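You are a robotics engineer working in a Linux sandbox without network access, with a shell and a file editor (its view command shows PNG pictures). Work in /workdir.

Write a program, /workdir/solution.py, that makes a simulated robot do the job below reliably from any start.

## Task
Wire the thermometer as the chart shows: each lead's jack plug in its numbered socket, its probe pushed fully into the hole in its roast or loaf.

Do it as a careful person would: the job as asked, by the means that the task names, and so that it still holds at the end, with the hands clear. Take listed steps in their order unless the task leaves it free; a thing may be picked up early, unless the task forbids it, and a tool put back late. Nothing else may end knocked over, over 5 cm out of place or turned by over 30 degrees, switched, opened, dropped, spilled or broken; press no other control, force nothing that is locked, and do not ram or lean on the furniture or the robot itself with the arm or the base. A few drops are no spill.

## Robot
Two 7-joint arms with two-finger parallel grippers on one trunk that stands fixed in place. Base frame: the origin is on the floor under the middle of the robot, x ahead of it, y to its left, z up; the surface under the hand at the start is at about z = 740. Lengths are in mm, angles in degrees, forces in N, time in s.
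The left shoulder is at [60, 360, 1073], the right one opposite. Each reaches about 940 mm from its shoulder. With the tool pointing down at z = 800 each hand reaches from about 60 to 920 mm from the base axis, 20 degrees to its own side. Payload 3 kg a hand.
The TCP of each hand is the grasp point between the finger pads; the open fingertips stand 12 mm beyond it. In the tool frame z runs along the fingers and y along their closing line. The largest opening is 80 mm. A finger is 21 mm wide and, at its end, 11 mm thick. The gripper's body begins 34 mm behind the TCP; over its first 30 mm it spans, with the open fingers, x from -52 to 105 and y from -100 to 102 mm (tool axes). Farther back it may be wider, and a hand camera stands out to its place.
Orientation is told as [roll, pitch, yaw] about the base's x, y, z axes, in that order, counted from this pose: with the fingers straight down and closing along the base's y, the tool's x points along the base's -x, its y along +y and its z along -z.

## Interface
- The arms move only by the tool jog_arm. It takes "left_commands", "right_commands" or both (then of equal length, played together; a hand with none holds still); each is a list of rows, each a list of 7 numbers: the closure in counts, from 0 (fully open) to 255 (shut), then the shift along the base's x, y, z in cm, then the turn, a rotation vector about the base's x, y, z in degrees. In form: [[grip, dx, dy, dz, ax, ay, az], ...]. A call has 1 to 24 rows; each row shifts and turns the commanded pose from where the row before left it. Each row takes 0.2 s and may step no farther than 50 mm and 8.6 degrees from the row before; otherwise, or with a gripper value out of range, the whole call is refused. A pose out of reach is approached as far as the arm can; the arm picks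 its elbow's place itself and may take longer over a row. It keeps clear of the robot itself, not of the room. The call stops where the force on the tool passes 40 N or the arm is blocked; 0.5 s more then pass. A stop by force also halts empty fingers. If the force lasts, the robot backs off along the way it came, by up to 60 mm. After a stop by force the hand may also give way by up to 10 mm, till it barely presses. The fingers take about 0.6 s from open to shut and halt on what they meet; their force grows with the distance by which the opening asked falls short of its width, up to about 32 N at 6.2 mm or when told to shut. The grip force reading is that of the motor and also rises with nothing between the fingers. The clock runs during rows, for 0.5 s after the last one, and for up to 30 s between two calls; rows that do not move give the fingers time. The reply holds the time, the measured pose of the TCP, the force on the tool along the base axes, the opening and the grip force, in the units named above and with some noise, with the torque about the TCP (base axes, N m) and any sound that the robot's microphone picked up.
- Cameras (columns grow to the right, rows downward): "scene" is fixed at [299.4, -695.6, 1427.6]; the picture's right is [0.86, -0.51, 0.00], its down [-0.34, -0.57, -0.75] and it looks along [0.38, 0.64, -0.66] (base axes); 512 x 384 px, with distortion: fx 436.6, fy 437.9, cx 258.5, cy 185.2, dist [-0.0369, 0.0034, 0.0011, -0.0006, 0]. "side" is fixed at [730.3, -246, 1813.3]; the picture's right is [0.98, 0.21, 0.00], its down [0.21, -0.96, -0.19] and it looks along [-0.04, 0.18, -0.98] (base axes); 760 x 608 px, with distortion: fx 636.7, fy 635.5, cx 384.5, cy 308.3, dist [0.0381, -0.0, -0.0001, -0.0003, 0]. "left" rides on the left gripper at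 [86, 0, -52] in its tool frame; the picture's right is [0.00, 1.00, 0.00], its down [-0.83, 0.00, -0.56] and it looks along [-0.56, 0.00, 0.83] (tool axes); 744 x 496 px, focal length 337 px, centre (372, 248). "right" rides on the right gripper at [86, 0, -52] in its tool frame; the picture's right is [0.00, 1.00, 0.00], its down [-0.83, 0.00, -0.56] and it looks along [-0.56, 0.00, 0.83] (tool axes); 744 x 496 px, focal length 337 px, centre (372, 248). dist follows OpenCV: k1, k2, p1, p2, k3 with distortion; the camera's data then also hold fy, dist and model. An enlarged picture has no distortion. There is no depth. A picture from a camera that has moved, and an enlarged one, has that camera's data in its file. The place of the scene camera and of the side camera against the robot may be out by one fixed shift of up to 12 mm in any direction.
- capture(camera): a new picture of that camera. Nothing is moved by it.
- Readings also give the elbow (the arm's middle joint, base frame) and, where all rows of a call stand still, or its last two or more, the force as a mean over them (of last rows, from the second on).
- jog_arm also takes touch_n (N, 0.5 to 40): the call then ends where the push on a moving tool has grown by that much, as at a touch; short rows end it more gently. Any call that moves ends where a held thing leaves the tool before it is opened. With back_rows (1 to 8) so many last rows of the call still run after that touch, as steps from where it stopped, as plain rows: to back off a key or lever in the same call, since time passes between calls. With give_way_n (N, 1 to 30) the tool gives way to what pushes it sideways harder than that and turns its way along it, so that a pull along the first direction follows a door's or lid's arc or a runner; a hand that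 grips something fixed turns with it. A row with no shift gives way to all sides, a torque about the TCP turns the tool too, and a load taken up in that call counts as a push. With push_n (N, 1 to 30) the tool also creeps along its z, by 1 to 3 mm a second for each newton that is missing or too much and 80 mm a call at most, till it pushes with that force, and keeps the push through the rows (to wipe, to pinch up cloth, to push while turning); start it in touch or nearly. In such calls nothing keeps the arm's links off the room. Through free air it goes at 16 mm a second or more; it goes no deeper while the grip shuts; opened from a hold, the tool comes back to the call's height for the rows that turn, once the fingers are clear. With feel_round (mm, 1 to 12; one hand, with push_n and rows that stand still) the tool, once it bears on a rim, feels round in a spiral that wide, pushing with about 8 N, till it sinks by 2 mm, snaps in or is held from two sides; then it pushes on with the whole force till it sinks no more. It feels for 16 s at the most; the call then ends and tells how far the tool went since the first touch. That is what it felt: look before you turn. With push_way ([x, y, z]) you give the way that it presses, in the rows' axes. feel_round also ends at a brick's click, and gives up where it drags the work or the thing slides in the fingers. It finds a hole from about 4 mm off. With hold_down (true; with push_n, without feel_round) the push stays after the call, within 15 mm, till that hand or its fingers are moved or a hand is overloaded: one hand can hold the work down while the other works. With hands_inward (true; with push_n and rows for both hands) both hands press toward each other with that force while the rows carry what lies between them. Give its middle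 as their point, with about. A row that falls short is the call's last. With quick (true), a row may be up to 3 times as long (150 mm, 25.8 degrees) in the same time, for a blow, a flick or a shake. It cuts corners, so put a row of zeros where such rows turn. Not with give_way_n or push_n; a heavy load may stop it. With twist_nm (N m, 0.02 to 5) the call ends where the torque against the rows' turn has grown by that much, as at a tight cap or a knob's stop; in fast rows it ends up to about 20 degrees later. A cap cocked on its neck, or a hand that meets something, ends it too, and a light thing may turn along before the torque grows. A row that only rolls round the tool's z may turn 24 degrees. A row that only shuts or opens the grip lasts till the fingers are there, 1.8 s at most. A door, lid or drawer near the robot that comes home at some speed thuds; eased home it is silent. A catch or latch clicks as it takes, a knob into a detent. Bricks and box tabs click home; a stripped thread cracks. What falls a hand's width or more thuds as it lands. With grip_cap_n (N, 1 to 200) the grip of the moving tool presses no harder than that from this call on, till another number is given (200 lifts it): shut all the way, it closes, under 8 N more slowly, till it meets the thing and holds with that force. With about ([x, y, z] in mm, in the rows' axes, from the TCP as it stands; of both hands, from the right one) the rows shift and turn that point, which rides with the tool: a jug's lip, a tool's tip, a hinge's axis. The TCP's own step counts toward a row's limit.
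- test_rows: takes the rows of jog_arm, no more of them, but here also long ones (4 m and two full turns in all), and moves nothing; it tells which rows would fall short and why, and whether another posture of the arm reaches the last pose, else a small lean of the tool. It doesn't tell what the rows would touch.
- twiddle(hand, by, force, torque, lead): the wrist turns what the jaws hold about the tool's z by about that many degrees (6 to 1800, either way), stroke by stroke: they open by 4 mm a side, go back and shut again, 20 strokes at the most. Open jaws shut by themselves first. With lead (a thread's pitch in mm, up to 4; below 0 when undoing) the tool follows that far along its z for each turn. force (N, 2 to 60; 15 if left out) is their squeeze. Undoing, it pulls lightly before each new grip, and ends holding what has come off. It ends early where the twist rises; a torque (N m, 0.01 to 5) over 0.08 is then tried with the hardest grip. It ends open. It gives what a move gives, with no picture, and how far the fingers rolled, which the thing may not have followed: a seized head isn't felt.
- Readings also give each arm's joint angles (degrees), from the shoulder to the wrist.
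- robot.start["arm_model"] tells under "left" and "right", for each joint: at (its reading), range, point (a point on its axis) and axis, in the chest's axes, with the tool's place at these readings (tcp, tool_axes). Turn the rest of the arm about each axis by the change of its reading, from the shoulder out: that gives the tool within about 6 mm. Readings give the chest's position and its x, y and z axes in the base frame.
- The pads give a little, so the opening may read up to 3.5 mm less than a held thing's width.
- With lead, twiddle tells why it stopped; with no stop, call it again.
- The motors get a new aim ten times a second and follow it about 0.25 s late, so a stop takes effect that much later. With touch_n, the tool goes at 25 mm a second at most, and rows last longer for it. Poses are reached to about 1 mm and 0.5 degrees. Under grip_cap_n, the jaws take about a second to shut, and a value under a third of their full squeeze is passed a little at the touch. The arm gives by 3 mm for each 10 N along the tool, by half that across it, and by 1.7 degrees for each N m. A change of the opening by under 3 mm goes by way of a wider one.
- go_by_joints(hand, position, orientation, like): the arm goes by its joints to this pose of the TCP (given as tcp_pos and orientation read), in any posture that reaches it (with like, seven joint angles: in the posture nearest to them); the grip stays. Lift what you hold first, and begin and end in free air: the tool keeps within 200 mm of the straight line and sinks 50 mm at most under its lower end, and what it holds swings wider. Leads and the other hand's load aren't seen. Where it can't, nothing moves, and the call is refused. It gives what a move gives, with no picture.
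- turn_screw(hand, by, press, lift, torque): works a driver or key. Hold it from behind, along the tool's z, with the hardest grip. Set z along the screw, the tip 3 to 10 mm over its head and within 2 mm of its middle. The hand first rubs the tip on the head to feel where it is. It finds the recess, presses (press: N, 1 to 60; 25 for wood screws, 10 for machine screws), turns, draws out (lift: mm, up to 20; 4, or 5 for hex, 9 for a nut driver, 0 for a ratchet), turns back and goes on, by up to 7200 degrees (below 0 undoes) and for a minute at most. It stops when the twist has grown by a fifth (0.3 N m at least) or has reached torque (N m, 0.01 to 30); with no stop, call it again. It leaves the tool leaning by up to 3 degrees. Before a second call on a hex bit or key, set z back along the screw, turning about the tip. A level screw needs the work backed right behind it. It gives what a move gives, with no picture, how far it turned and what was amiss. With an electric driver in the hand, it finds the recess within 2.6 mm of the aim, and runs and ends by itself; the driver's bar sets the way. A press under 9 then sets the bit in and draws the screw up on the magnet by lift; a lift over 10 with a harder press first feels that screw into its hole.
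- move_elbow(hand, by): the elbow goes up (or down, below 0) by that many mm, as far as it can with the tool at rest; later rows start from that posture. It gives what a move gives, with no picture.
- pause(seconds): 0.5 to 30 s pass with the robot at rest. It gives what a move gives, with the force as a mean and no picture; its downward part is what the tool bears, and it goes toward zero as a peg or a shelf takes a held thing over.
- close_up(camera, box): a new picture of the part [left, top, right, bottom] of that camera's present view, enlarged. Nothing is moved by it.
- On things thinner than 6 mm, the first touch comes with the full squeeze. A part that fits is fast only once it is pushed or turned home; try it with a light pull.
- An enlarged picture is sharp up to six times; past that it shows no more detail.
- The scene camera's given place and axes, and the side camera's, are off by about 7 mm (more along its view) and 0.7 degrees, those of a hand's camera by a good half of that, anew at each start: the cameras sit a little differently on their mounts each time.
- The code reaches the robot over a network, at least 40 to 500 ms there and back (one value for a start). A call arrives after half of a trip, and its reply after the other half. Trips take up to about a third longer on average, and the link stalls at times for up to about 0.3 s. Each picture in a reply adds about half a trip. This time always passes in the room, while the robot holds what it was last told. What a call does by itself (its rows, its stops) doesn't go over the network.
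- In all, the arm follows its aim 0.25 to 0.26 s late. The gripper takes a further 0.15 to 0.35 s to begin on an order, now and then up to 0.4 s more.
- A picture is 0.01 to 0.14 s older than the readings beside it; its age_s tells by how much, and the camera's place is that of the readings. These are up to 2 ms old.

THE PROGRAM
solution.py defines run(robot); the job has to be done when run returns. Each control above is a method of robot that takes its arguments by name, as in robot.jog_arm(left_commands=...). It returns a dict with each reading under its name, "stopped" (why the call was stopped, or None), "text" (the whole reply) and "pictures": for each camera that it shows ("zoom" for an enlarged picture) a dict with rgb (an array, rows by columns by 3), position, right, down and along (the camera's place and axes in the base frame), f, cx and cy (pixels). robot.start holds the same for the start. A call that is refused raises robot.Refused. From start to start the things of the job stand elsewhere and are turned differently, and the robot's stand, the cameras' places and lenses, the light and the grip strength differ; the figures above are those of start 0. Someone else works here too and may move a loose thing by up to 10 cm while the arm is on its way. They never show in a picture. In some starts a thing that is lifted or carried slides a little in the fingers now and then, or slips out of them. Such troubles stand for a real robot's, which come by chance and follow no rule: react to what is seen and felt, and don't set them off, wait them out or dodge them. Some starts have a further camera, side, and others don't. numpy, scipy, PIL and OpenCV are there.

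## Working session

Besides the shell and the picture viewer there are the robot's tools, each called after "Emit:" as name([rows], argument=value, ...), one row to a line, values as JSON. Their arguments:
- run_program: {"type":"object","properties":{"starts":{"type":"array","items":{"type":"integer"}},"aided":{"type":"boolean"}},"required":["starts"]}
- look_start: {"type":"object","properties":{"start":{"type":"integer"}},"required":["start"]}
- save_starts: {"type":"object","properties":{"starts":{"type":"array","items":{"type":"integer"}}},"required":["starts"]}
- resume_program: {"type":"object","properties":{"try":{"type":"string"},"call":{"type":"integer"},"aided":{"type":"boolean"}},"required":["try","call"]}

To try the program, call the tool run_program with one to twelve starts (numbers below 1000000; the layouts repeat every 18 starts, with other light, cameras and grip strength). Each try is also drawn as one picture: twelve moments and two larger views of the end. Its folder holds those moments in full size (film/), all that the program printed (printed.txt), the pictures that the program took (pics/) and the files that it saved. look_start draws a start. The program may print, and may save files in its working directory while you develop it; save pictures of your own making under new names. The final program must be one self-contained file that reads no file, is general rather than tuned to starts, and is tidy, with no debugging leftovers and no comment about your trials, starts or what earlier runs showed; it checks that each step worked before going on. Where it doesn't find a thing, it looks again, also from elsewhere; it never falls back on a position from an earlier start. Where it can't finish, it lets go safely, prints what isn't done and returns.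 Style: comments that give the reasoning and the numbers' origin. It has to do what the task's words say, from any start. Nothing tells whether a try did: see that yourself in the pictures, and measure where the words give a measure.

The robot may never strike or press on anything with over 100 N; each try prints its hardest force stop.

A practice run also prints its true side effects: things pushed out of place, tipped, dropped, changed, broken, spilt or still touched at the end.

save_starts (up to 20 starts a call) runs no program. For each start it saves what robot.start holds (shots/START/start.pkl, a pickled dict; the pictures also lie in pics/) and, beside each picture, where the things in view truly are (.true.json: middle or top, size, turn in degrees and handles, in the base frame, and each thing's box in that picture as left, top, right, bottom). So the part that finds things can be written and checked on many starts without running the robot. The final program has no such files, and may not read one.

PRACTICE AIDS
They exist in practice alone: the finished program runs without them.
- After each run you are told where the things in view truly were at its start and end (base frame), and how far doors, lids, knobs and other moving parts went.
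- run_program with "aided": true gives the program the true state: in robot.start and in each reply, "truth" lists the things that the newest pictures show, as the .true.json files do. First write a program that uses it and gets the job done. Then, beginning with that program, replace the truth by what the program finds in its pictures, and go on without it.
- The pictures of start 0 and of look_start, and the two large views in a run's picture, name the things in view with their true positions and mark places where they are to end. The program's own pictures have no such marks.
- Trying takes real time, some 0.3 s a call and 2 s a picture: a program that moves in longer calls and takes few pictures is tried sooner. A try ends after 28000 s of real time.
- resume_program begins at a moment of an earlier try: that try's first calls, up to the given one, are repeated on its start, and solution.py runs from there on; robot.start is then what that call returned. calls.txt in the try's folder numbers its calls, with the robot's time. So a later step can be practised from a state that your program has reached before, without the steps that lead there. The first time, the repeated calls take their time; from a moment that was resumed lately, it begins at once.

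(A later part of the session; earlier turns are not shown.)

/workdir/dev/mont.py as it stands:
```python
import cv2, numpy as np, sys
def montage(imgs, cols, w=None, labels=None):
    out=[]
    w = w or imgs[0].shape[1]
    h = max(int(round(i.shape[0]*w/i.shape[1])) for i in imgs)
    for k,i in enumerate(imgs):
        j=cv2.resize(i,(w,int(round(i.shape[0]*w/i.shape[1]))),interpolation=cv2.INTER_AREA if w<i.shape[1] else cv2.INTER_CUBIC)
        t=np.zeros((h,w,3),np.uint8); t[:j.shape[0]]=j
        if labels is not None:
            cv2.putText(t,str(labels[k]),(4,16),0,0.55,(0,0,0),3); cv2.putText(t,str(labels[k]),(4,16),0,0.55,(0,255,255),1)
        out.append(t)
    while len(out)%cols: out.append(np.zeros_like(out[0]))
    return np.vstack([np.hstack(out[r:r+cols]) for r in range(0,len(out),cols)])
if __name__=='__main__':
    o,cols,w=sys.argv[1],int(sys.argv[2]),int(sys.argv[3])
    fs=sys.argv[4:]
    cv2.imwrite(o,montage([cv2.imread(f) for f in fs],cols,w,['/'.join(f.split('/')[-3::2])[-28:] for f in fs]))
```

View /workdir/view/a.png

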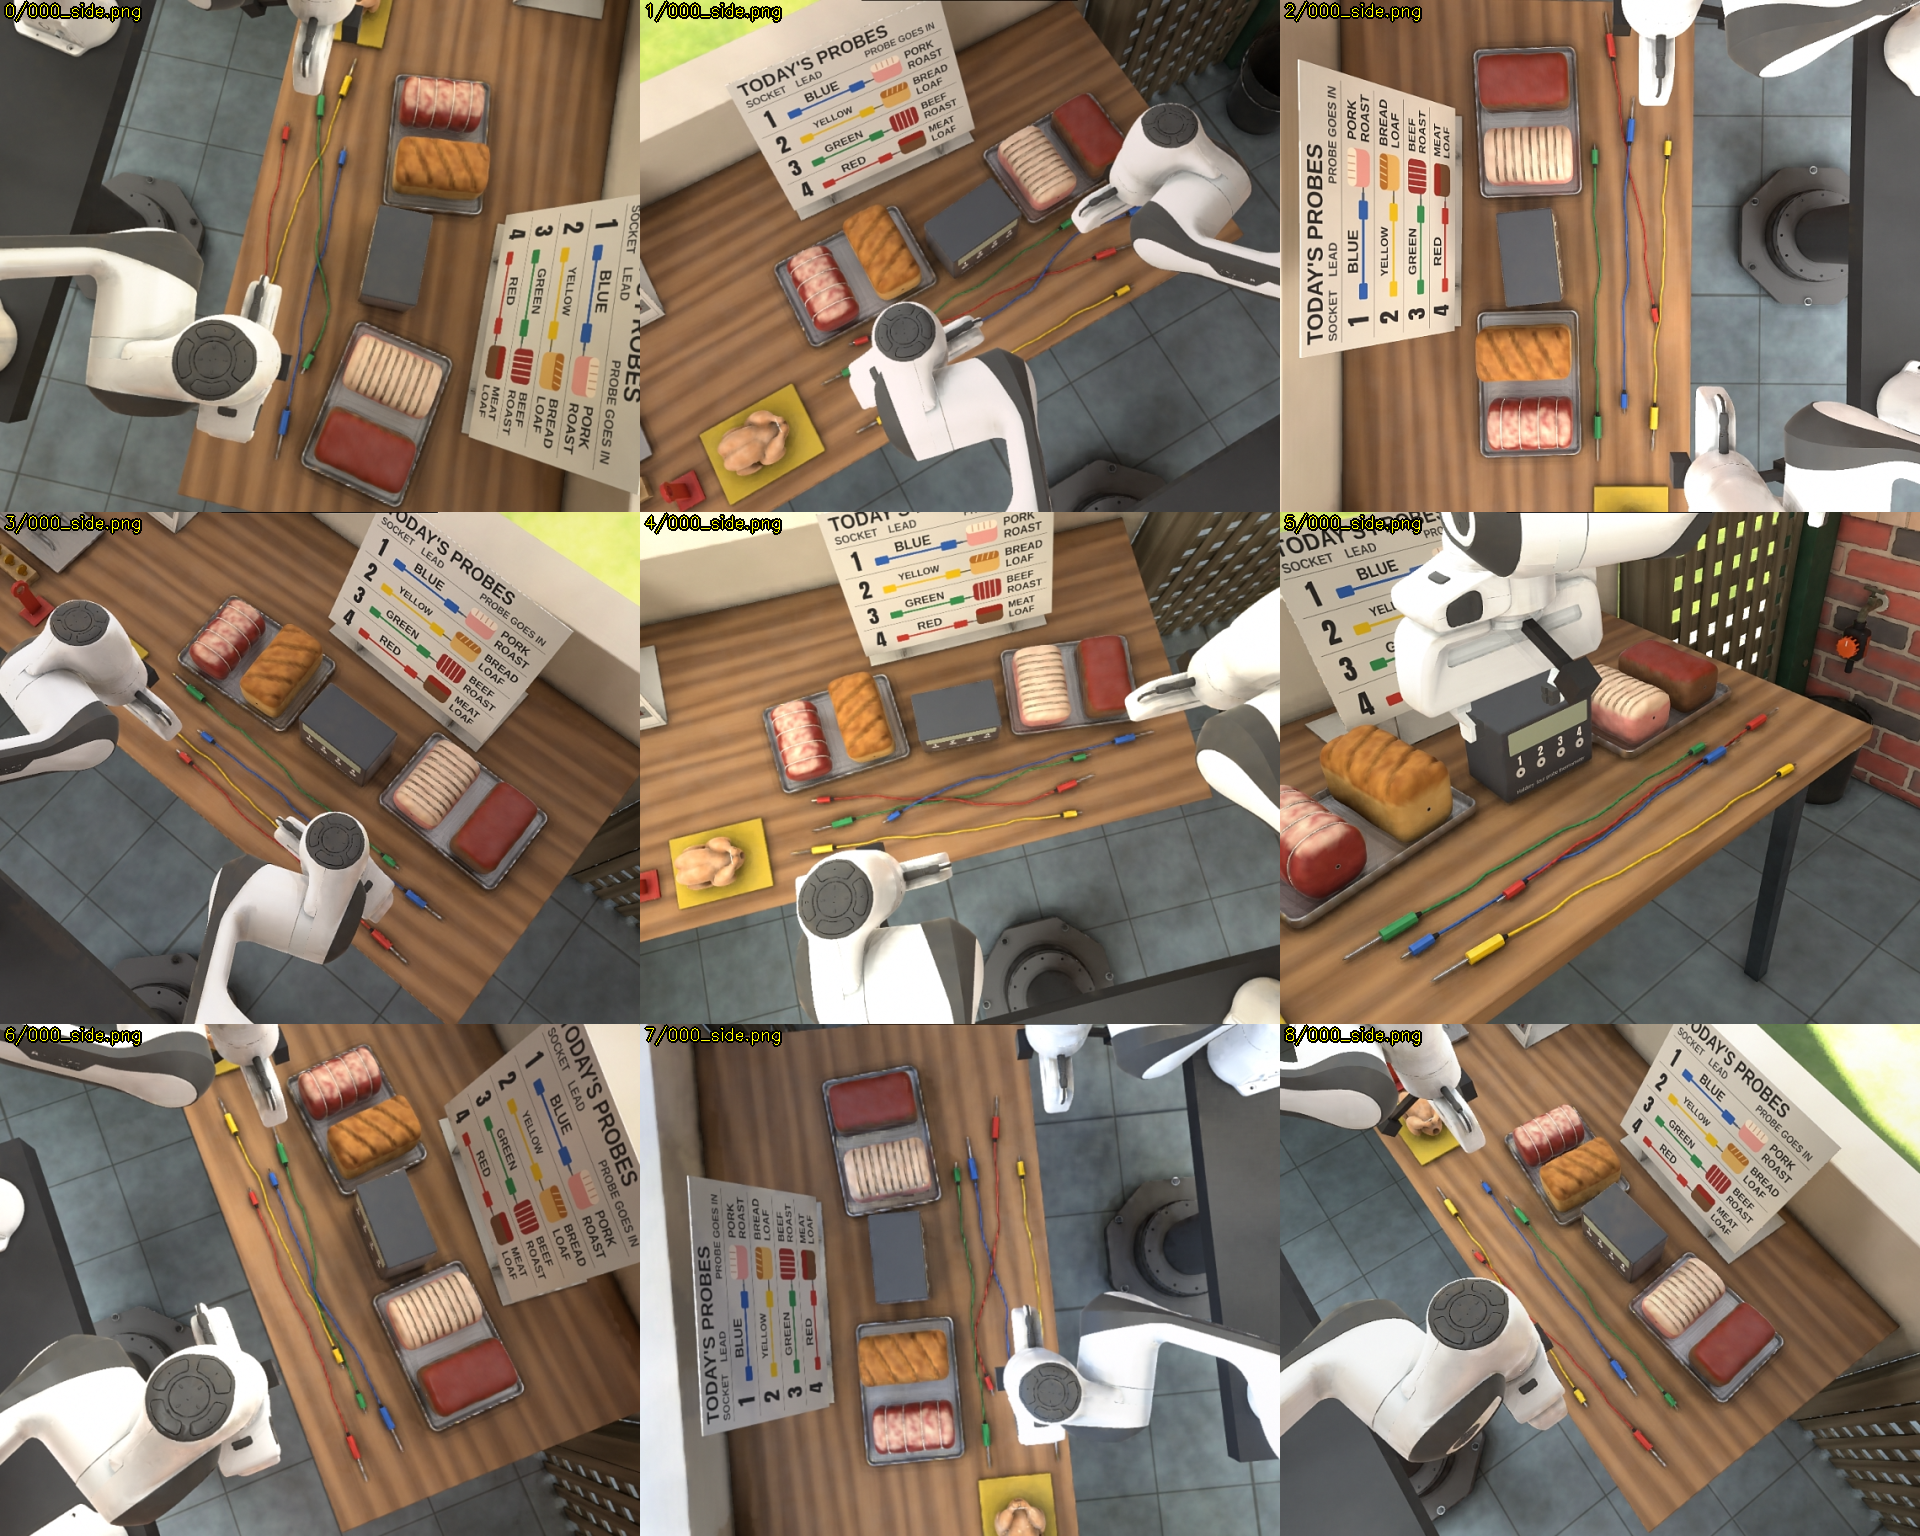

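View /workdir/view/b.png

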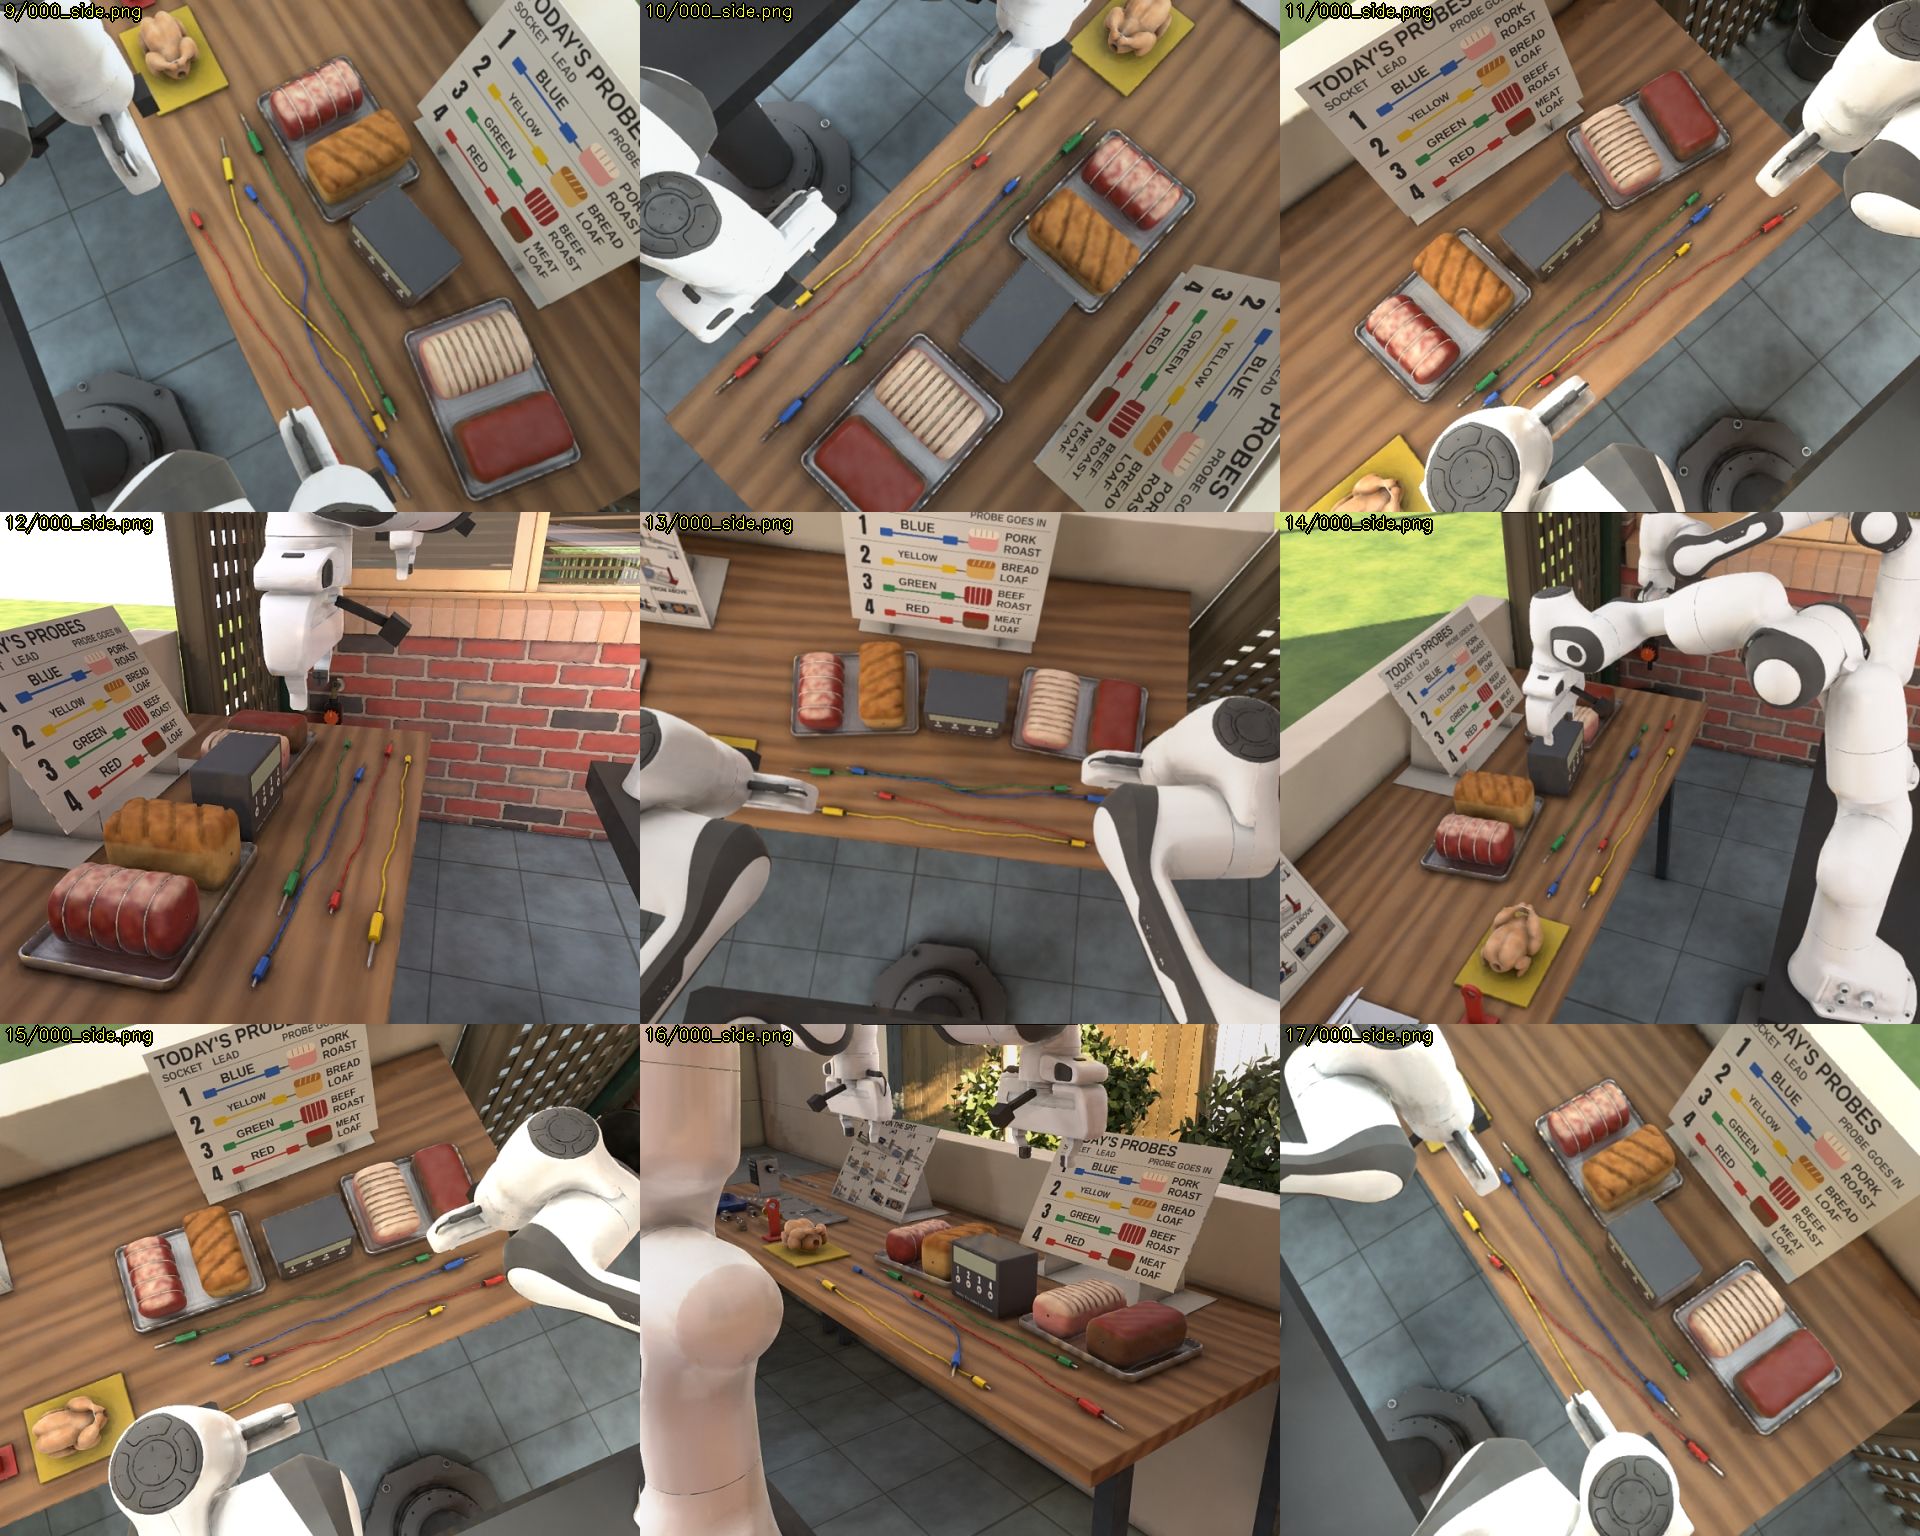

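```bash
cd /workdir; cat > dev/truth.py <<'E'
import json,glob,pickle,numpy as np
def truth(i):
    d={}
    for f in glob.glob(f'/workdir/shots/{i}/pics/*.true.json'):
        for t in json.load(open(f))['things']: d[t['name']]=t
    return d
if __name__=='__main__':
  for i in range(18):
    d=truth(i); s=pickle.load(open(f'shots/{i}/start.pkl','rb'))
    print(i,s['left_tcp_pos'],s['left_orientation'],s['right_tcp_pos'],s['right_orientation'],s['chest position'])
    print('   ',' | '.join(f"{n.split()[0][:4]} {t['centre']} {t['yaw']}".replace('.0','') for n,t in d.items() if 'probe' not in n and 'plug' not in n))
    for c in 'blue yellow green red'.split():
        print('     ',c,' '.join(f"{k} {d[c+' '+k]['centre']} {d[c+' '+k]['yaw']} {d[c+' '+k]['tilt']}".replace('.0','') for k in ('jack plug','probe') if c+' '+k in d))
E
python3 dev/truth.py; python3 dev/mont.py view/a.png 3 640 $(for i in 1 2 3 4 5 7; do echo shots/$i/pics/000_left.png shots/$i/pics/000_right.png; done)
```

```text
0 [625.8, 190.8, 1098.3] [0.0, 0.0, -0.1] [633.2, -268.0, 1056.6] [0.0, -0.1, 0.0] [0.7, -0.2, 1073.7]
    pork [854, -252, 782] -101 | meat [830, -390, 780] -101 | roas [843, -321, 749] -101 | grey [813, -40, 804] -90
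      blue jack plug [672, 166, 746] -179 90 probe [675, -400, 747] -1 90
      yellow jack plug [569, -219, 746] -103 89 probe [647, 342, 747] -9 90
      green jack plug [693, -263, 746] 169 90 probe [599, 286, 747] 3 90
      red jack plug [543, 194, 746] -174 90 probe [588, -372, 747] 4 90
1 [544.7, 242.1, 1092.4] [-0.1, 0.0, 0.0] [619.3, -183.0, 1056.1] [0.0, 0.0, 0.0] [-0.2, -0.7, 1072.1]
    grey [787, 9, 804] -83 | pork [848, -185, 782] -88 | meat [856, -325, 780] -88 | roas [853, -255, 749] -88
      blue jack plug [644, 199, 746] 172 90 probe [663, -355, 747] -10 90
      yellow jack plug [532, -207, 746] 180 90 probe [551, 359, 747] -3 90
      green jack plug [716, -187, 746] -173 90 probe [668, 377, 747] -4 90
      red jack plug [711, 318, 746] 174 90 probe [614, -237, 747] -11 90
2 [555.0, 320.5, 1109.8] [0.1, 0.1, 0.0] [632.0, -238.2, 1117.4] [0.1, 0.0, 0.0] [0.4, 1.4, 1072.9]
    meat [841, -275, 780] -87 | pork [832, -135, 782] -87 | beef [826, 384, 786] -88 | roas [838, -205, 749] -87
      blue jack plug [644, 354, 746] -179 90 probe [633, -213, 747] -89 89
      yellow jack plug [559, -162, 746] 179 90 probe [584, 405, 747] -3 90
      green jack plug [706, -143, 746] -177 90 probe [696, 423, 747] 0 90
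      red jack plug [582, 179, 746] -167 90 probe [679, -379, 747] 9 90
3 [556.5, 259.8, 1053.6] [0.0, -0.1, 0.0] [546.3, -163.4, 1045.4] [0.0, 0.0, 0.0] [-0.0, 0.4, 1073.3]
    brea [842, 208, 794] -86 | beef [826, 348, 786] -86 | grey [813, 10, 804] -90 | pork [856, -191, 782] -91
      blue jack plug [640, 248, 746] -177 90 probe [654, -319, 747] 1 90
      yellow jack plug [583, -209, 746] 179 90 probe [610, 358, 747] -4 90
      green jack plug [680, -215, 746] 180 90 probe [699, 352, 747] -3 90
      red jack plug [577, 251, 746] 179 90 probe [548, -315, 747] -4 90
4 [514.5, 282.7, 1084.7] [0.0, 0.0, 0.1] [659.7, -206.0, 1127.7] [0.0, 0.1, 0.0] [0.5, 0.7, 1073.0]
    meat [822, -230, 780] -97 | pork [835, -91, 782] -97 | roas [830, -161, 749] -97 | grey [804, 108, 804] -92
      blue jack plug [635, 296, 746] -79 89 probe [680, -267, 747] 1 90
      yellow jack plug [547, -86, 746] 176 90 probe [605, 478, 747] -7 90
      green jack plug [664, -141, 746] -178 90 probe [649, 425, 747] 2 90
      red jack plug [709, 437, 746] 173 90 probe [612, -113, 747] 7 90
5 [561.9, 207.8, 1042.3] [0.0, 0.0, 0.1] [531.9, -273.6, 1139.6] [-0.1, 0.0, 0.0] [-0.4, -0.7, 1072.9]
    grey [813, 10, 804] -90 | brea [871, 219, 794] -82 | beef [844, 357, 786] -82 | roas [859, 288, 749] -82
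      blue jack plug [622, 325, 746] -177 90 probe [633, -241, 747] 0 90
      yellow jack plug [532, -272, 746] 178 90 probe [567, 294, 747] -5 90
      green jack plug [665, -219, 746] -178 90 probe [663, 348, 747] -1 90
      red jack plug [618, 196, 746] -89 89 probe [648, -370, 747] 2 90
6 [652.5, 246.3, 1062.6] [0.1, -0.1, 0.0] [483.3, -183.5, 1112.3] [0.0, 0.0, 0.0] [-0.5, 0.5, 1073.1]
    brea [853, 199, 794] -85 | beef [834, 338, 786] -85 | roas [845, 269, 749] -85 | grey [815, 8, 804] -91
      blue jack plug [633, 210, 746] -177 90 probe [670, -354, 747] 3 90
      yellow jack plug [624, -189, 746] -174 90 probe [592, 377, 747] 2 90
      green jack plug [634, -287, 746] -176 90 probe [672, 274, 747] -6 90
      red jack plug [580, 186, 746] -177 90 probe [587, -381, 747] 0 90
7 [609.9, 231.5, 1098.8] [0.0, -0.1, -0.1] [529.1, -257.7, 1108.6] [0.0, -0.1, -0.1] [-0.1, 0.5, 1072.8]
    brea [826, 207, 794] -90 | beef [820, 347, 786] -90 | roas [824, 277, 749] -90 | grey [813, 10, 804] -90
      blue jack plug [606, 374, 746] -172 90 probe [650, -189, 747] 3 90
      yellow jack plug [547, -163, 746] -177 90 probe [536, 404, 747] 0 90
      green jack plug [683, -163, 746] -178 90 probe [677, 404, 747] 0 90
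      red jack plug [660, 282, 746] -163 90 probe [589, -271, 747] -10 90
8 [627.6, 205.4, 1080.8] [0.0, -0.2, 0.0] [494.1, -214.7, 1081.6] [0.0, 0.0, -0.1] [-0.1, -0.1, 1073.3]
    brea [842, 151, 794] -94 | beef [845, 291, 786] -94 | roas [845, 221, 749] -94 | grey [826, -36, 804] -85
      blue jack plug [650, 282, 746] -179 90 probe [645, -285, 747] -1 90
      yellow jack plug [547, -265, 746] 180 90 probe [553, 302, 747] -1 90
      green jack plug [696, -382, 746] -176 90 probe [676, 185, 747] 1 90
      red jack plug [540, 134, 746] -85 89 probe [603, -429, 747] 5 90
9 [522.4, 244.9, 1113.6] [0.0, 0.0, 0.0] [564.4, -254.0, 1116.1] [-0.1, 0.0, 0.0] [-1.0, -0.2, 1073.9]
    meat [844, -332, 780] -96
      blue jack plug [646, 254, 746] -167 90 probe [648, -300, 747] 4 90
      yellow jack plug [665, -223, 746] -179 90 probe [632, 333, 747] -15 90
      green jack plug [693, -206, 746] -179 90 probe [697, 361, 747] -1 90
      red jack plug [534, 252, 746] -173 90 probe [584, -313, 747] 4 90
10 [611.1, 294.3, 1069.1] [0.0, 0.0, 0.0] [580.7, -125.2, 1074.1] [0.0, -0.1, 0.2] [-0.8, -0.1, 1072.6]
    brea [825, 244, 794] -90 | beef [819, 384, 786] -90 | pork [820, -126, 782] -90 | roas [823, 314, 749] -90
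      blue jack plug [662, 252, 746] -179 90 probe [657, -315, 747] -1 90
      yellow jack plug [535, -151, 746] 178 90 probe [573, 414, 747] -5 90
      green jack plug [669, -160, 746] 180 90 probe [690, 406, 747] -3 90
      red jack plug [590, 251, 746] 178 90 probe [547, -314, 747] -5 90
11 [533.3, 252.7, 1127.8] [0.0, 0.0, -0.1] [578.2, -282.1, 1109.3] [-0.1, 0.0, 0.0] [-0.6, -0.0, 1072.9]
    meat [839, -333, 780] -99 | pork [858, -194, 782] -99
      blue jack plug [644, 310, 746] -177 90 probe [657, -256, 747] 0 90
      yellow jack plug [626, -164, 746] -177 90 probe [605, 403, 747] 1 90
      green jack plug [693, -250, 746] -176 90 probe [674, 317, 747] 1 90
      red jack plug [602, 210, 746] 175 90 probe [548, -355, 747] -7 90
12 [630.5, 112.4, 1049.5] [0.0, 0.0, 0.0] [570.2, -306.0, 1142.0] [0.0, 0.0, 0.0] [-0.5, 0.1, 1074.1]
    brea [847, 87, 794] -90 | beef [839, 227, 786] -90 | grey [813, -90, 804] -90 | roas [844, 157, 749] -90
      blue jack plug [658, 251, 746] 180 90 probe [638, -315, 747] -3 90
      yellow jack plug [548, -397, 746] -177 90 probe [538, 170, 747] 0 90
      green jack plug [695, -460, 746] -176 90 probe [670, 107, 747] 2 90
      red jack plug [601, 112, 746] -179 90 probe [595, -455, 747] -1 90
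13 [526.7, 276.0, 1138.9] [0.0, 0.0, 0.0] [617.6, -278.9, 1108.9] [0.0, 0.0, -0.1] [0.1, -0.3, 1072.6]
    meat [840, -321, 780] -94 | pork [848, -182, 782] -94 | roas [845, -252, 749] -94
      blue jack plug [661, 238, 746] -90 90 probe [662, -325, 747] -1 90
      yellow jack plug [558, -273, 746] -179 90 probe [562, 294, 747] -1 90
      green jack plug [676, -225, 746] -174 90 probe [647, 338, 747] 0 90
      red jack plug [611, 168, 746] 176 90 probe [556, -396, 747] -6 90
14 [659.6, 206.3, 1069.6] [0.0, 0.0, 0.0] [618.7, -305.9, 1084.1] [0.0, 0.1, 0.1] [-0.3, 1.4, 1073.1]
    brea [861, 160, 794] -83 | beef [837, 299, 786] -83 | roas [850, 230, 749] -83 | grey [785, -36, 804] -83
      blue jack plug [629, 347, 746] -178 90 probe [631, -220, 747] -1 90
      yellow jack plug [538, -243, 746] -179 90 probe [548, 324, 747] -2 90
      green jack plug [644, -337, 746] 178 90 probe [679, 229, 747] -4 90
      red jack plug [579, 179, 746] -178 90 probe [582, -388, 747] -1 90
15 [465.7, 354.8, 1136.8] [0.0, -0.1, 0.0] [626.5, -118.7, 1063.2] [0.1, 0.0, 0.0] [0.1, 0.2, 1072.6]
    pork [838, -84, 782] -94 | meat [831, -224, 780] -94 | roas [836, -154, 749] -94 | grey [813, 110, 804] -90
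      blue jack plug [650, 373, 746] -178 90 probe [656, -194, 747] 0 90
      yellow jack plug [576, -94, 746] -175 90 probe [542, 472, 747] 3 90
      green jack plug [696, -119, 746] 179 90 probe [724, 447, 747] -4 90
      red jack plug [618, 307, 746] 179 90 probe [588, -259, 747] -4 90
16 [621.8, 255.8, 1083.9] [0.0, 0.0, -0.1] [649.1, -247.4, 1109.6] [0.0, 0.1, 0.0] [-0.8, -0.4, 1073.4]
    brea [850, 213, 794] -85 | beef [831, 352, 786] -85 | meat [830, -316, 780] -93 | pork [836, -176, 782] -93
      blue jack plug [656, 366, 746] -180 90 probe [537, -166, 751] 4 95
      yellow jack plug [536, -236, 746] 171 90 probe [554, 331, 747] -2 90
      green jack plug [700, -273, 746] -179 90 probe [703, 294, 747] -1 90
      red jack plug [678, 144, 746] 176 90 probe [616, -419, 747] -7 90
17 [596.6, 263.1, 1053.3] [0.0, 0.0, 0.0] [540.4, -244.1, 1072.1] [-0.1, -0.2, 0.0] [0.1, -0.0, 1072.8]
    brea [867, 194, 794] -92 | beef [864, 334, 786] -92 | grey [797, 13, 804] -90 | roas [867, 264, 749] -92
      blue jack plug [655, 341, 746] 180 90 probe [663, -225, 747] 8 90
      yellow jack plug [544, -251, 746] 180 90 probe [544, 316, 747] -1 90
      green jack plug [725, -202, 746] -175 90 probe [695, 365, 747] 2 90
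      red jack plug [539, 194, 746] -167 90 probe [666, -358, 747] 12 90
```

View /workdir/view/a.png

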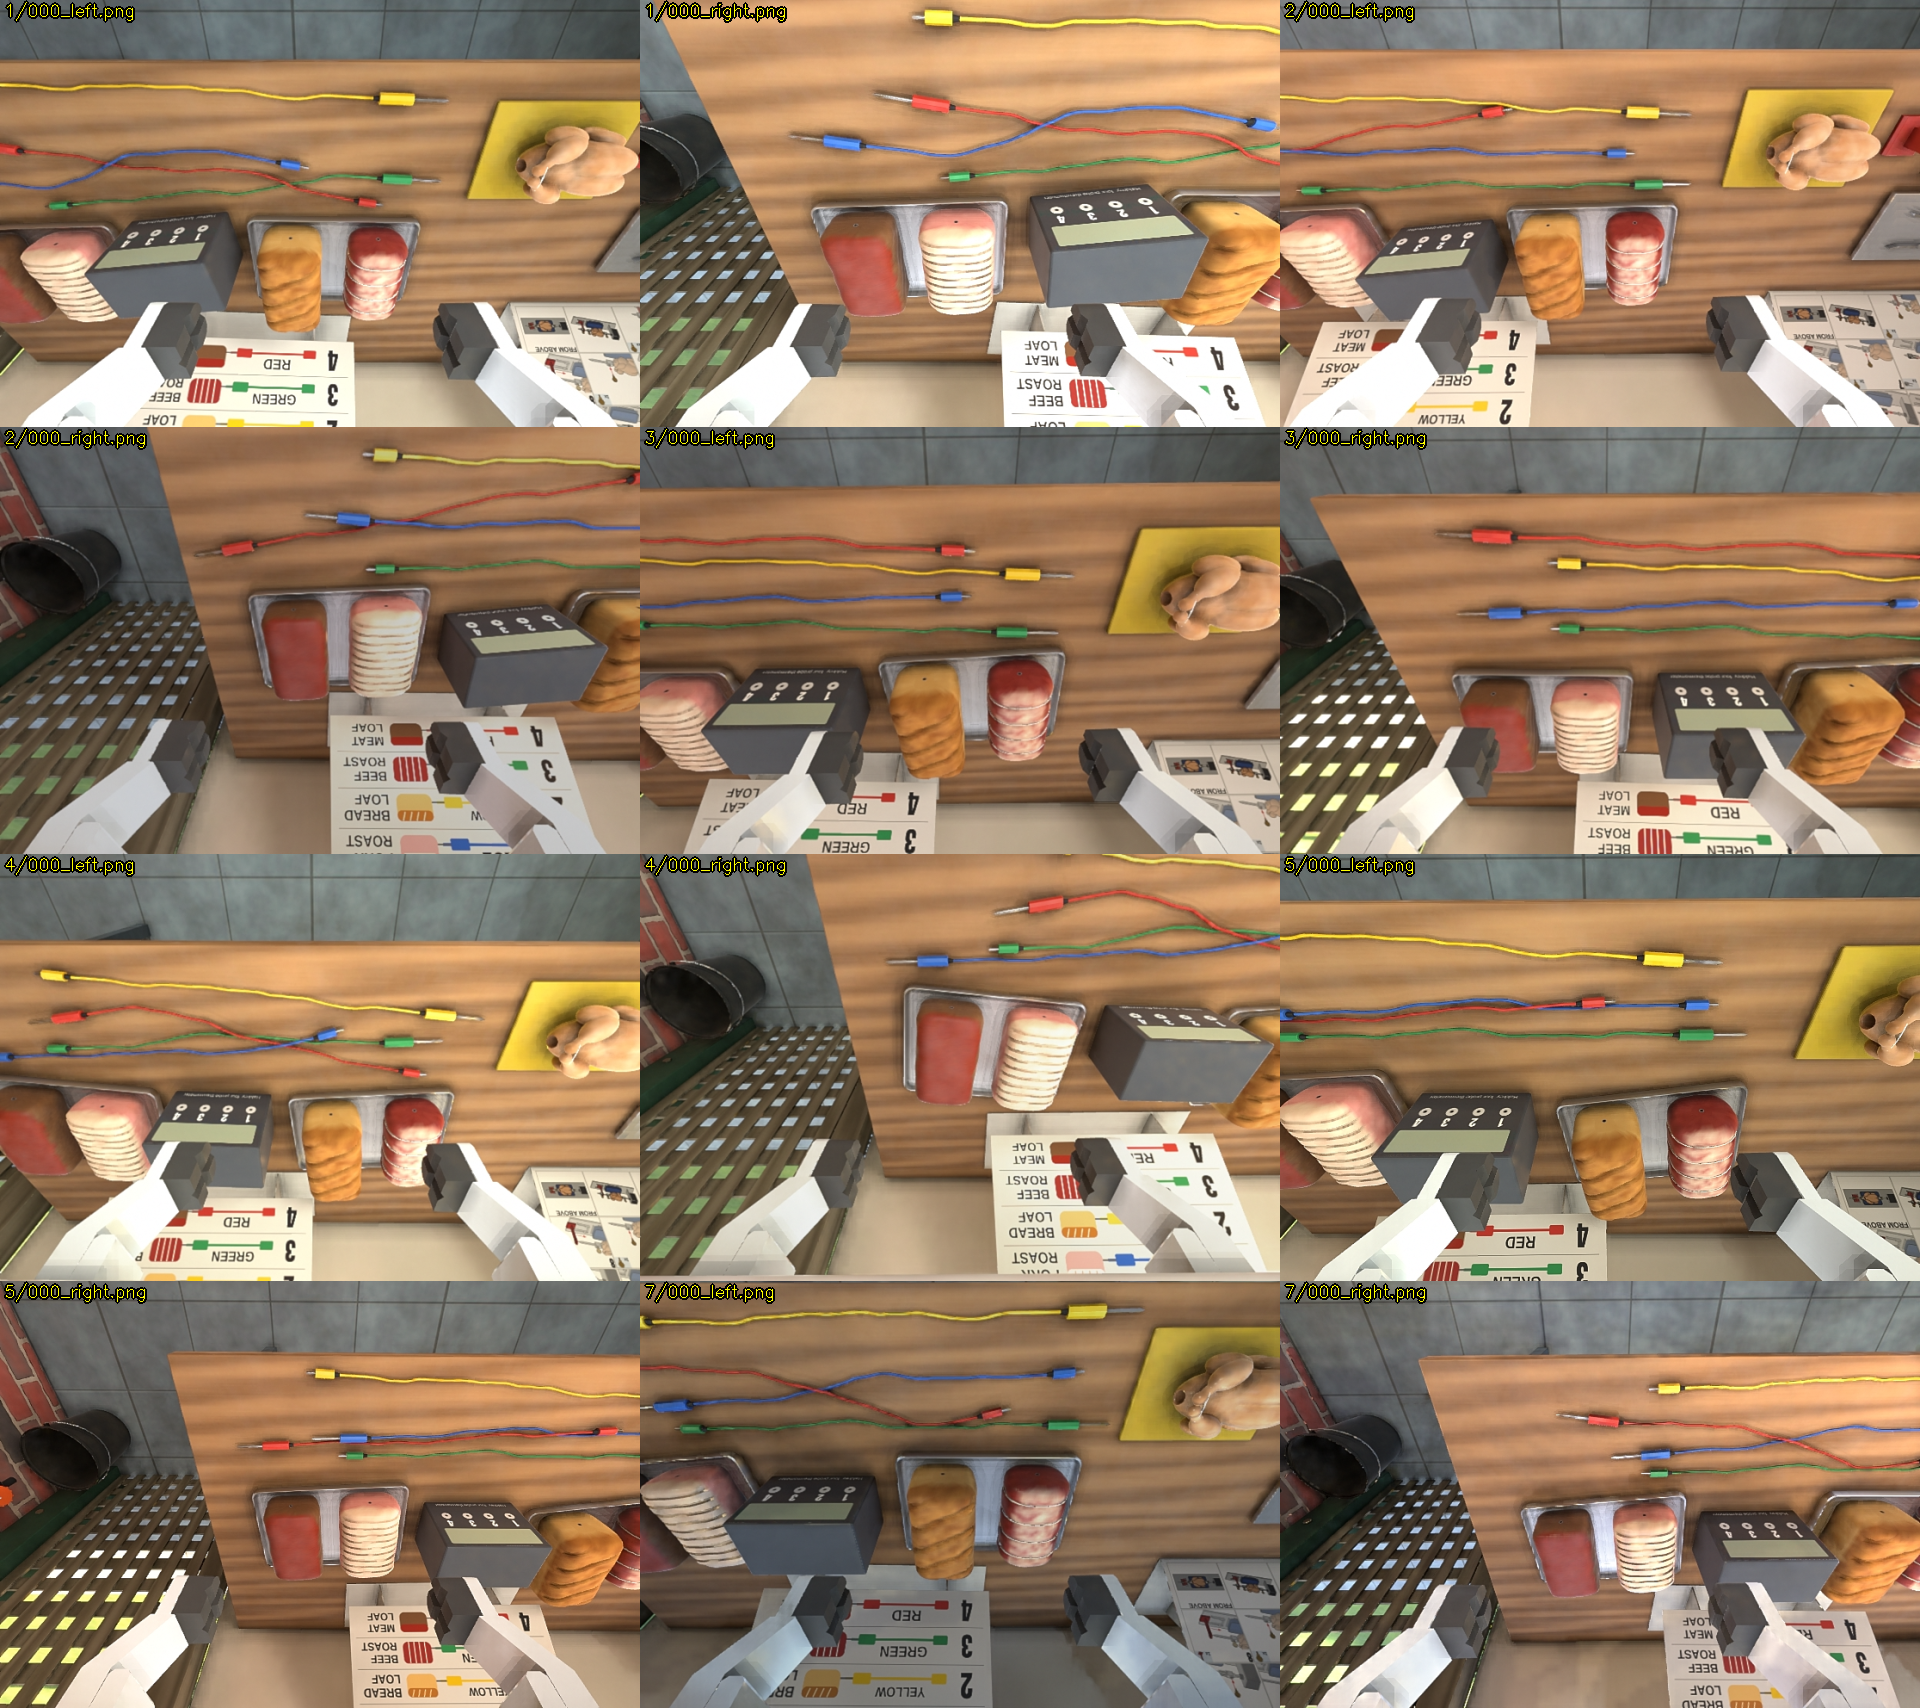

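```bash
cd /workdir; cat > dev/lib0.py <<'E'
import numpy as np, cv2, pickle, time
from scipy.spatial.transform import Rotation as Rot
R0=np.diag([-1.,1.,-1.])
def rpy2R(o): return Rot.from_euler('xyz',o,degrees=True).as_matrix()@R0
def R2rpy(R): return Rot.from_matrix(R@R0).as_euler('xyz',degrees=True)
class Bot:
    def __init__(s,robot):
        s.r=robot; s.last=robot.start; s.grip={'left':0,'right':0}; s.n=0
    def pose(s,h): return np.array(s.last[h+'_tcp_pos'],float), rpy2R(s.last[h+'_orientation'])
    def call(s,name,**k):
        t=time.time()
        r=getattr(s.r,name)(**k)
        if 'left_tcp_pos' in r: s.last=r
        s.n+=1
        s.dt=time.time()-t
        return r
    def jog(s,h,rows,**k):
        return s.call('jog_arm',**{h+'_commands':[[float(x) for x in r] for r in rows]},**k)
    def move(s,h,p,R=None,step=40,ang=7,settle=0,**k):
        p0,Ra=s.pose(h)
        if R is None: R=Ra
        d=np.array(p,float)-p0; rv=np.degrees(Rot.from_matrix(R@Ra.T).as_rotvec())
        n=int(max(1,np.ceil(np.linalg.norm(d)/step),np.ceil(np.linalg.norm(rv)/ang)))
        rows=[[s.grip[h],*(d/n/10),*(rv/n)]]*n+[[s.grip[h],0,0,0,0,0,0]]*settle
        for i in range(0,len(rows),24):
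            r=s.jog(h,rows[i:i+24],**k)
            if r['stopped']: break
        p1,R1=s.pose(h)
        print('move',h,np.round(p,1),'err',np.round(p1-p,1),np.round(np.degrees(Rot.from_matrix(R1@R.T).as_rotvec()),1),'F',r[h+'_wrist_force'],'stop',r['stopped'],'t',r['time'],'pics',list(r.get('pictures',{})),'dt %.1f'%s.dt)
        return r
    def setgrip(s,h,g,**k):
        s.grip[h]=g
        r=s.jog(h,[[g,0,0,0,0,0,0]]*3,**k)
        print('grip',h,g,r[h+'_gripper_width'],r[h+'_finger_force'])
        return r
def save(name,obj): pickle.dump(obj,open(name+'.pkl','wb'))
E
cat > dev/e1.py <<'E'
def run(robot):
    b=Bot(robot)
    print(robot.start.keys()); print(robot.start['arm_model']); print(robot.start.get('truth'))
    save('arm_model',robot.start['arm_model'])
    print([a for a in dir(robot) if not a.startswith('_')])
    r=b.move('left',[680,-40,860],rpy2R([0,-20,0]))
    print(r['text']); print(r.keys())
    r=b.call('capture',camera='left'); print(r.keys(), r['text'],b.dt)
    r=b.call('close_up',camera='left',box=[222,250,522,450]); print(r['text'],b.dt,{k:(v if k!='rgb' else v.shape) for k,v in r['pictures']['zoom'].items()})
    r=b.move('left',[680,-40,810],rpy2R([0,-20,0]))
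    r=b.call('close_up',camera='left',box=[222,280,522,480])
    r=b.move('left',[680,160,810],rpy2R([0,-20,0]))
    r=b.move('left',[600,194,800],rpy2R([0,-15,90]))
    r=b.call('close_up',camera='left',box=[222,200,522,400])
    r=b.move('left',[560,100,950],rpy2R([0,0,0]))
    b.setgrip('left',200)
    r=b.move('right',[560,-150,1020],rpy2R([0,-30,90]))
    r=b.call('capture',camera='right')
    r=b.call('close_up',camera='scene',box=[100,0,356,192])
    r=b.call('test_rows',left_commands=[[0,60,0,0,0,0,0]]); print(r)
E
cat dev/lib0.py dev/e1.py > solution.py
```

```text
(no output)
```

Emit:
run_program(starts=[0], aided=true)

```text
start 0: the program ran to its end; ended at 18 s after 14 calls; force stops 0; side effects: none; picture: runs/002_start0/film.png
truly, at the start (base frame, mm): blue probe lead middle [671.0, -105.0, 742.0]; blue jack plug middle [672.0, 166.0, 746.0], turned -179.0 degrees; blue probe middle [675.0, -400.0, 747.0], turned -1.0 degrees; yellow probe lead middle [606.0, 49.0, 743.0]; yellow jack plug middle [569.0, -219.0, 746.0], turned -103.0 degrees; yellow probe middle [647.0, 342.0, 747.0], turned -9.0 degrees; green probe lead middle [662.0, -2.0, 744.0]; green jack plug middle [693.0, -263.0, 746.0], turned 169.0 degrees; green probe middle [599.0, 286.0, 747.0], turned 3.0 degrees; red probe lead middle [565.0, -77.0, 742.0]; red jack plug middle [543.0, 194.0, 746.0], turned -174.0 degrees; red probe middle [588.0, -372.0, 747.0], turned 4.0 degrees; pork roast middle [854.0, -252.0, 782.0], turned -101.0 degrees; meat loaf middle [830.0, -390.0, 780.0], turned -101.0 degrees; roasting tin middle [843.0, -321.0, 749.0], turned -101.0 degrees; grey thermometer middle [813.0, -40.0, 804.0], turned -90.0 degrees
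truly, at the end (base frame, mm): blue probe lead middle [671.0, -105.0, 742.0]; blue jack plug middle [672.0, 166.0, 746.0], turned -179.0 degrees; blue probe middle [675.0, -400.0, 747.0], turned -1.0 degrees; yellow probe lead middle [606.0, 49.0, 743.0]; yellow jack plug middle [569.0, -219.0, 746.0], turned -103.0 degrees; yellow probe middle [647.0, 342.0, 747.0], turned -9.0 degrees; green probe lead middle [662.0, -2.0, 744.0]; green jack plug middle [693.0, -263.0, 746.0], turned 169.0 degrees; green probe middle [599.0, 286.0, 747.0], turned 3.0 degrees; red probe lead middle [565.0, -77.0, 742.0]; red jack plug middle [543.0, 194.0, 746.0], turned -174.0 degrees; red probe middle [588.0, -372.0, 747.0], turned 4.0 degrees; grey thermometer middle [813.0, -40.0, 804.0], turned -90.0 degrees; bread loaf middle [868.0, 164.0, 794.0], turned -84.0 degrees; roasting tin middle [858.0, 233.0, 749.0], turned -84.0 degrees; beef roast middle [846.0, 303.0, 786.0], turned -84.0 degrees
, 'truth': [{'name': 'blue probe lead', 'centre': [671.0, -105.0, 742.0], 'corners': [[675.0, -351.0, 746.0], [675.0, -351.0, 746.0], [672.0, 142.0, 746.0], [672.0, 142.0, 746.0]], 'top_z': 746.0}, {'name': 'blue jack plug', 'centre': [672.0, 166.0, 746.0], 'size': [12.0, 12.0, 50.0], 'yaw': -179.0, 'tilt': 90, 'foot_top_z': [740.0, 752.0]}, {'name': 'blue probe', 'centre': [675.0, -400.0, 747.0], 'size': [14.0, 14.0, 100.0], 'yaw': -1.0, 'tilt': 90, 'foot_top_z': [740.0, 754.0]}, {'name': 'yellow probe lead', 'centre': [606.0, 49.0, 743.0], 'corners': [[573.0, -196.0, 747.0], [641.0, 293.0, 746.0], [641.0, 293.0, 746.0], [573.0, -196.0, 747.0]], 'top_z': 747.0}, {'name': 'yellow jack plug', 'centre': [569.0, -219.0, 746.0], 'size': [12.0, 12.0, 50.0], 'yaw': -103.0, 'tilt': 89, 'foot_top_z':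 [740.0, 753.0]}, {'name': 'yellow probe', 'centre': [647.0, 342.0, 747.0], 'size': [14.0, 14.0, 100.0], 'yaw': -9.0, 'tilt': 90, 'foot_top_z': [740.0, 754.0]}, {'name': 'green probe lead', 'centre': [662.0, -2.0, 744.0], 'corners': [[699.0, -239.0, 746.0], [699.0, -239.0, 746.0], [606.0, 238.0, 746.0], [606.0, 238.0, 746.0]], 'top_z': 746.0}, {'name': 'green jack plug', 'centre': [693.0, -263.0, 746.0], 'size': [12.0, 12.0, 50.0], 'yaw': 169.0, 'tilt': 90, 'foot_top_z': [740.0, 752.0]}, {'name': 'green probe', 'centre': [599.0, 286.0, 747.0], 'size': [14.0, 14.0, 100.0], 'yaw': 3.0, 'tilt': 90, 'foot_top_z': [740.0, 754.0]}, {'name': 'red probe lead', 'centre': [565.0, -77.0, 742.0], 'corners': [[584.0, -323.0, 746.0], [584.0, -323.0, 746.0], [545.0, 170.0, 746.0], [545.0, 170.0, 746.0]], 'top_z': 746.0}, {'name': 'red jack plug', 'centre': [543.0, 194.0, 746.0], 'size': [12.0, 12.0, 50.0], 'yaw': -174.0, 'tilt': 90, 'foot_top_z': [740.0, 752.0]}, {'name': 'red probe', 'centre': [588.0, -372.0, 747.0], 'size': [14.0, 14.0, 100.0], 'yaw': 4.0, 'tilt': 90, 'foot_top_z': [740.0, 754.0]}, {'name': 'grey thermometer', 'centre': [813.0, -40.0, 804.0], 'size': [170.0, 100.0, 128.0], 'yaw': -90.0, 'tilt': 0, 'foot_top_z': [740.0, 868.0]}, {'name': 'bread loaf', 'centre': [868.0, 164.0, 794.0], 'size': [101.0, 175.0, 101.0], 'yaw': -84.0, 'tilt': 0, 'foot_top_z': [744.0, 845.0]}, {'name': 'roasting tin', 'centre': [858.0, 233.0, 749.0], 'size': [290.0, 200.0, 18.0], 'yaw': -84.0, 'tilt': 0, 'foot_top_z': [740.0, 758.0]}, {'name': 'beef roast', 'centre': [846.0, 303.0, 786.0], 'size': [98.0, 160.0, 85.0], 'yaw': -84.0, 'tilt': 0, 'foot_top_z': [744.0, 829.0]}], 'pictures': {}}
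```

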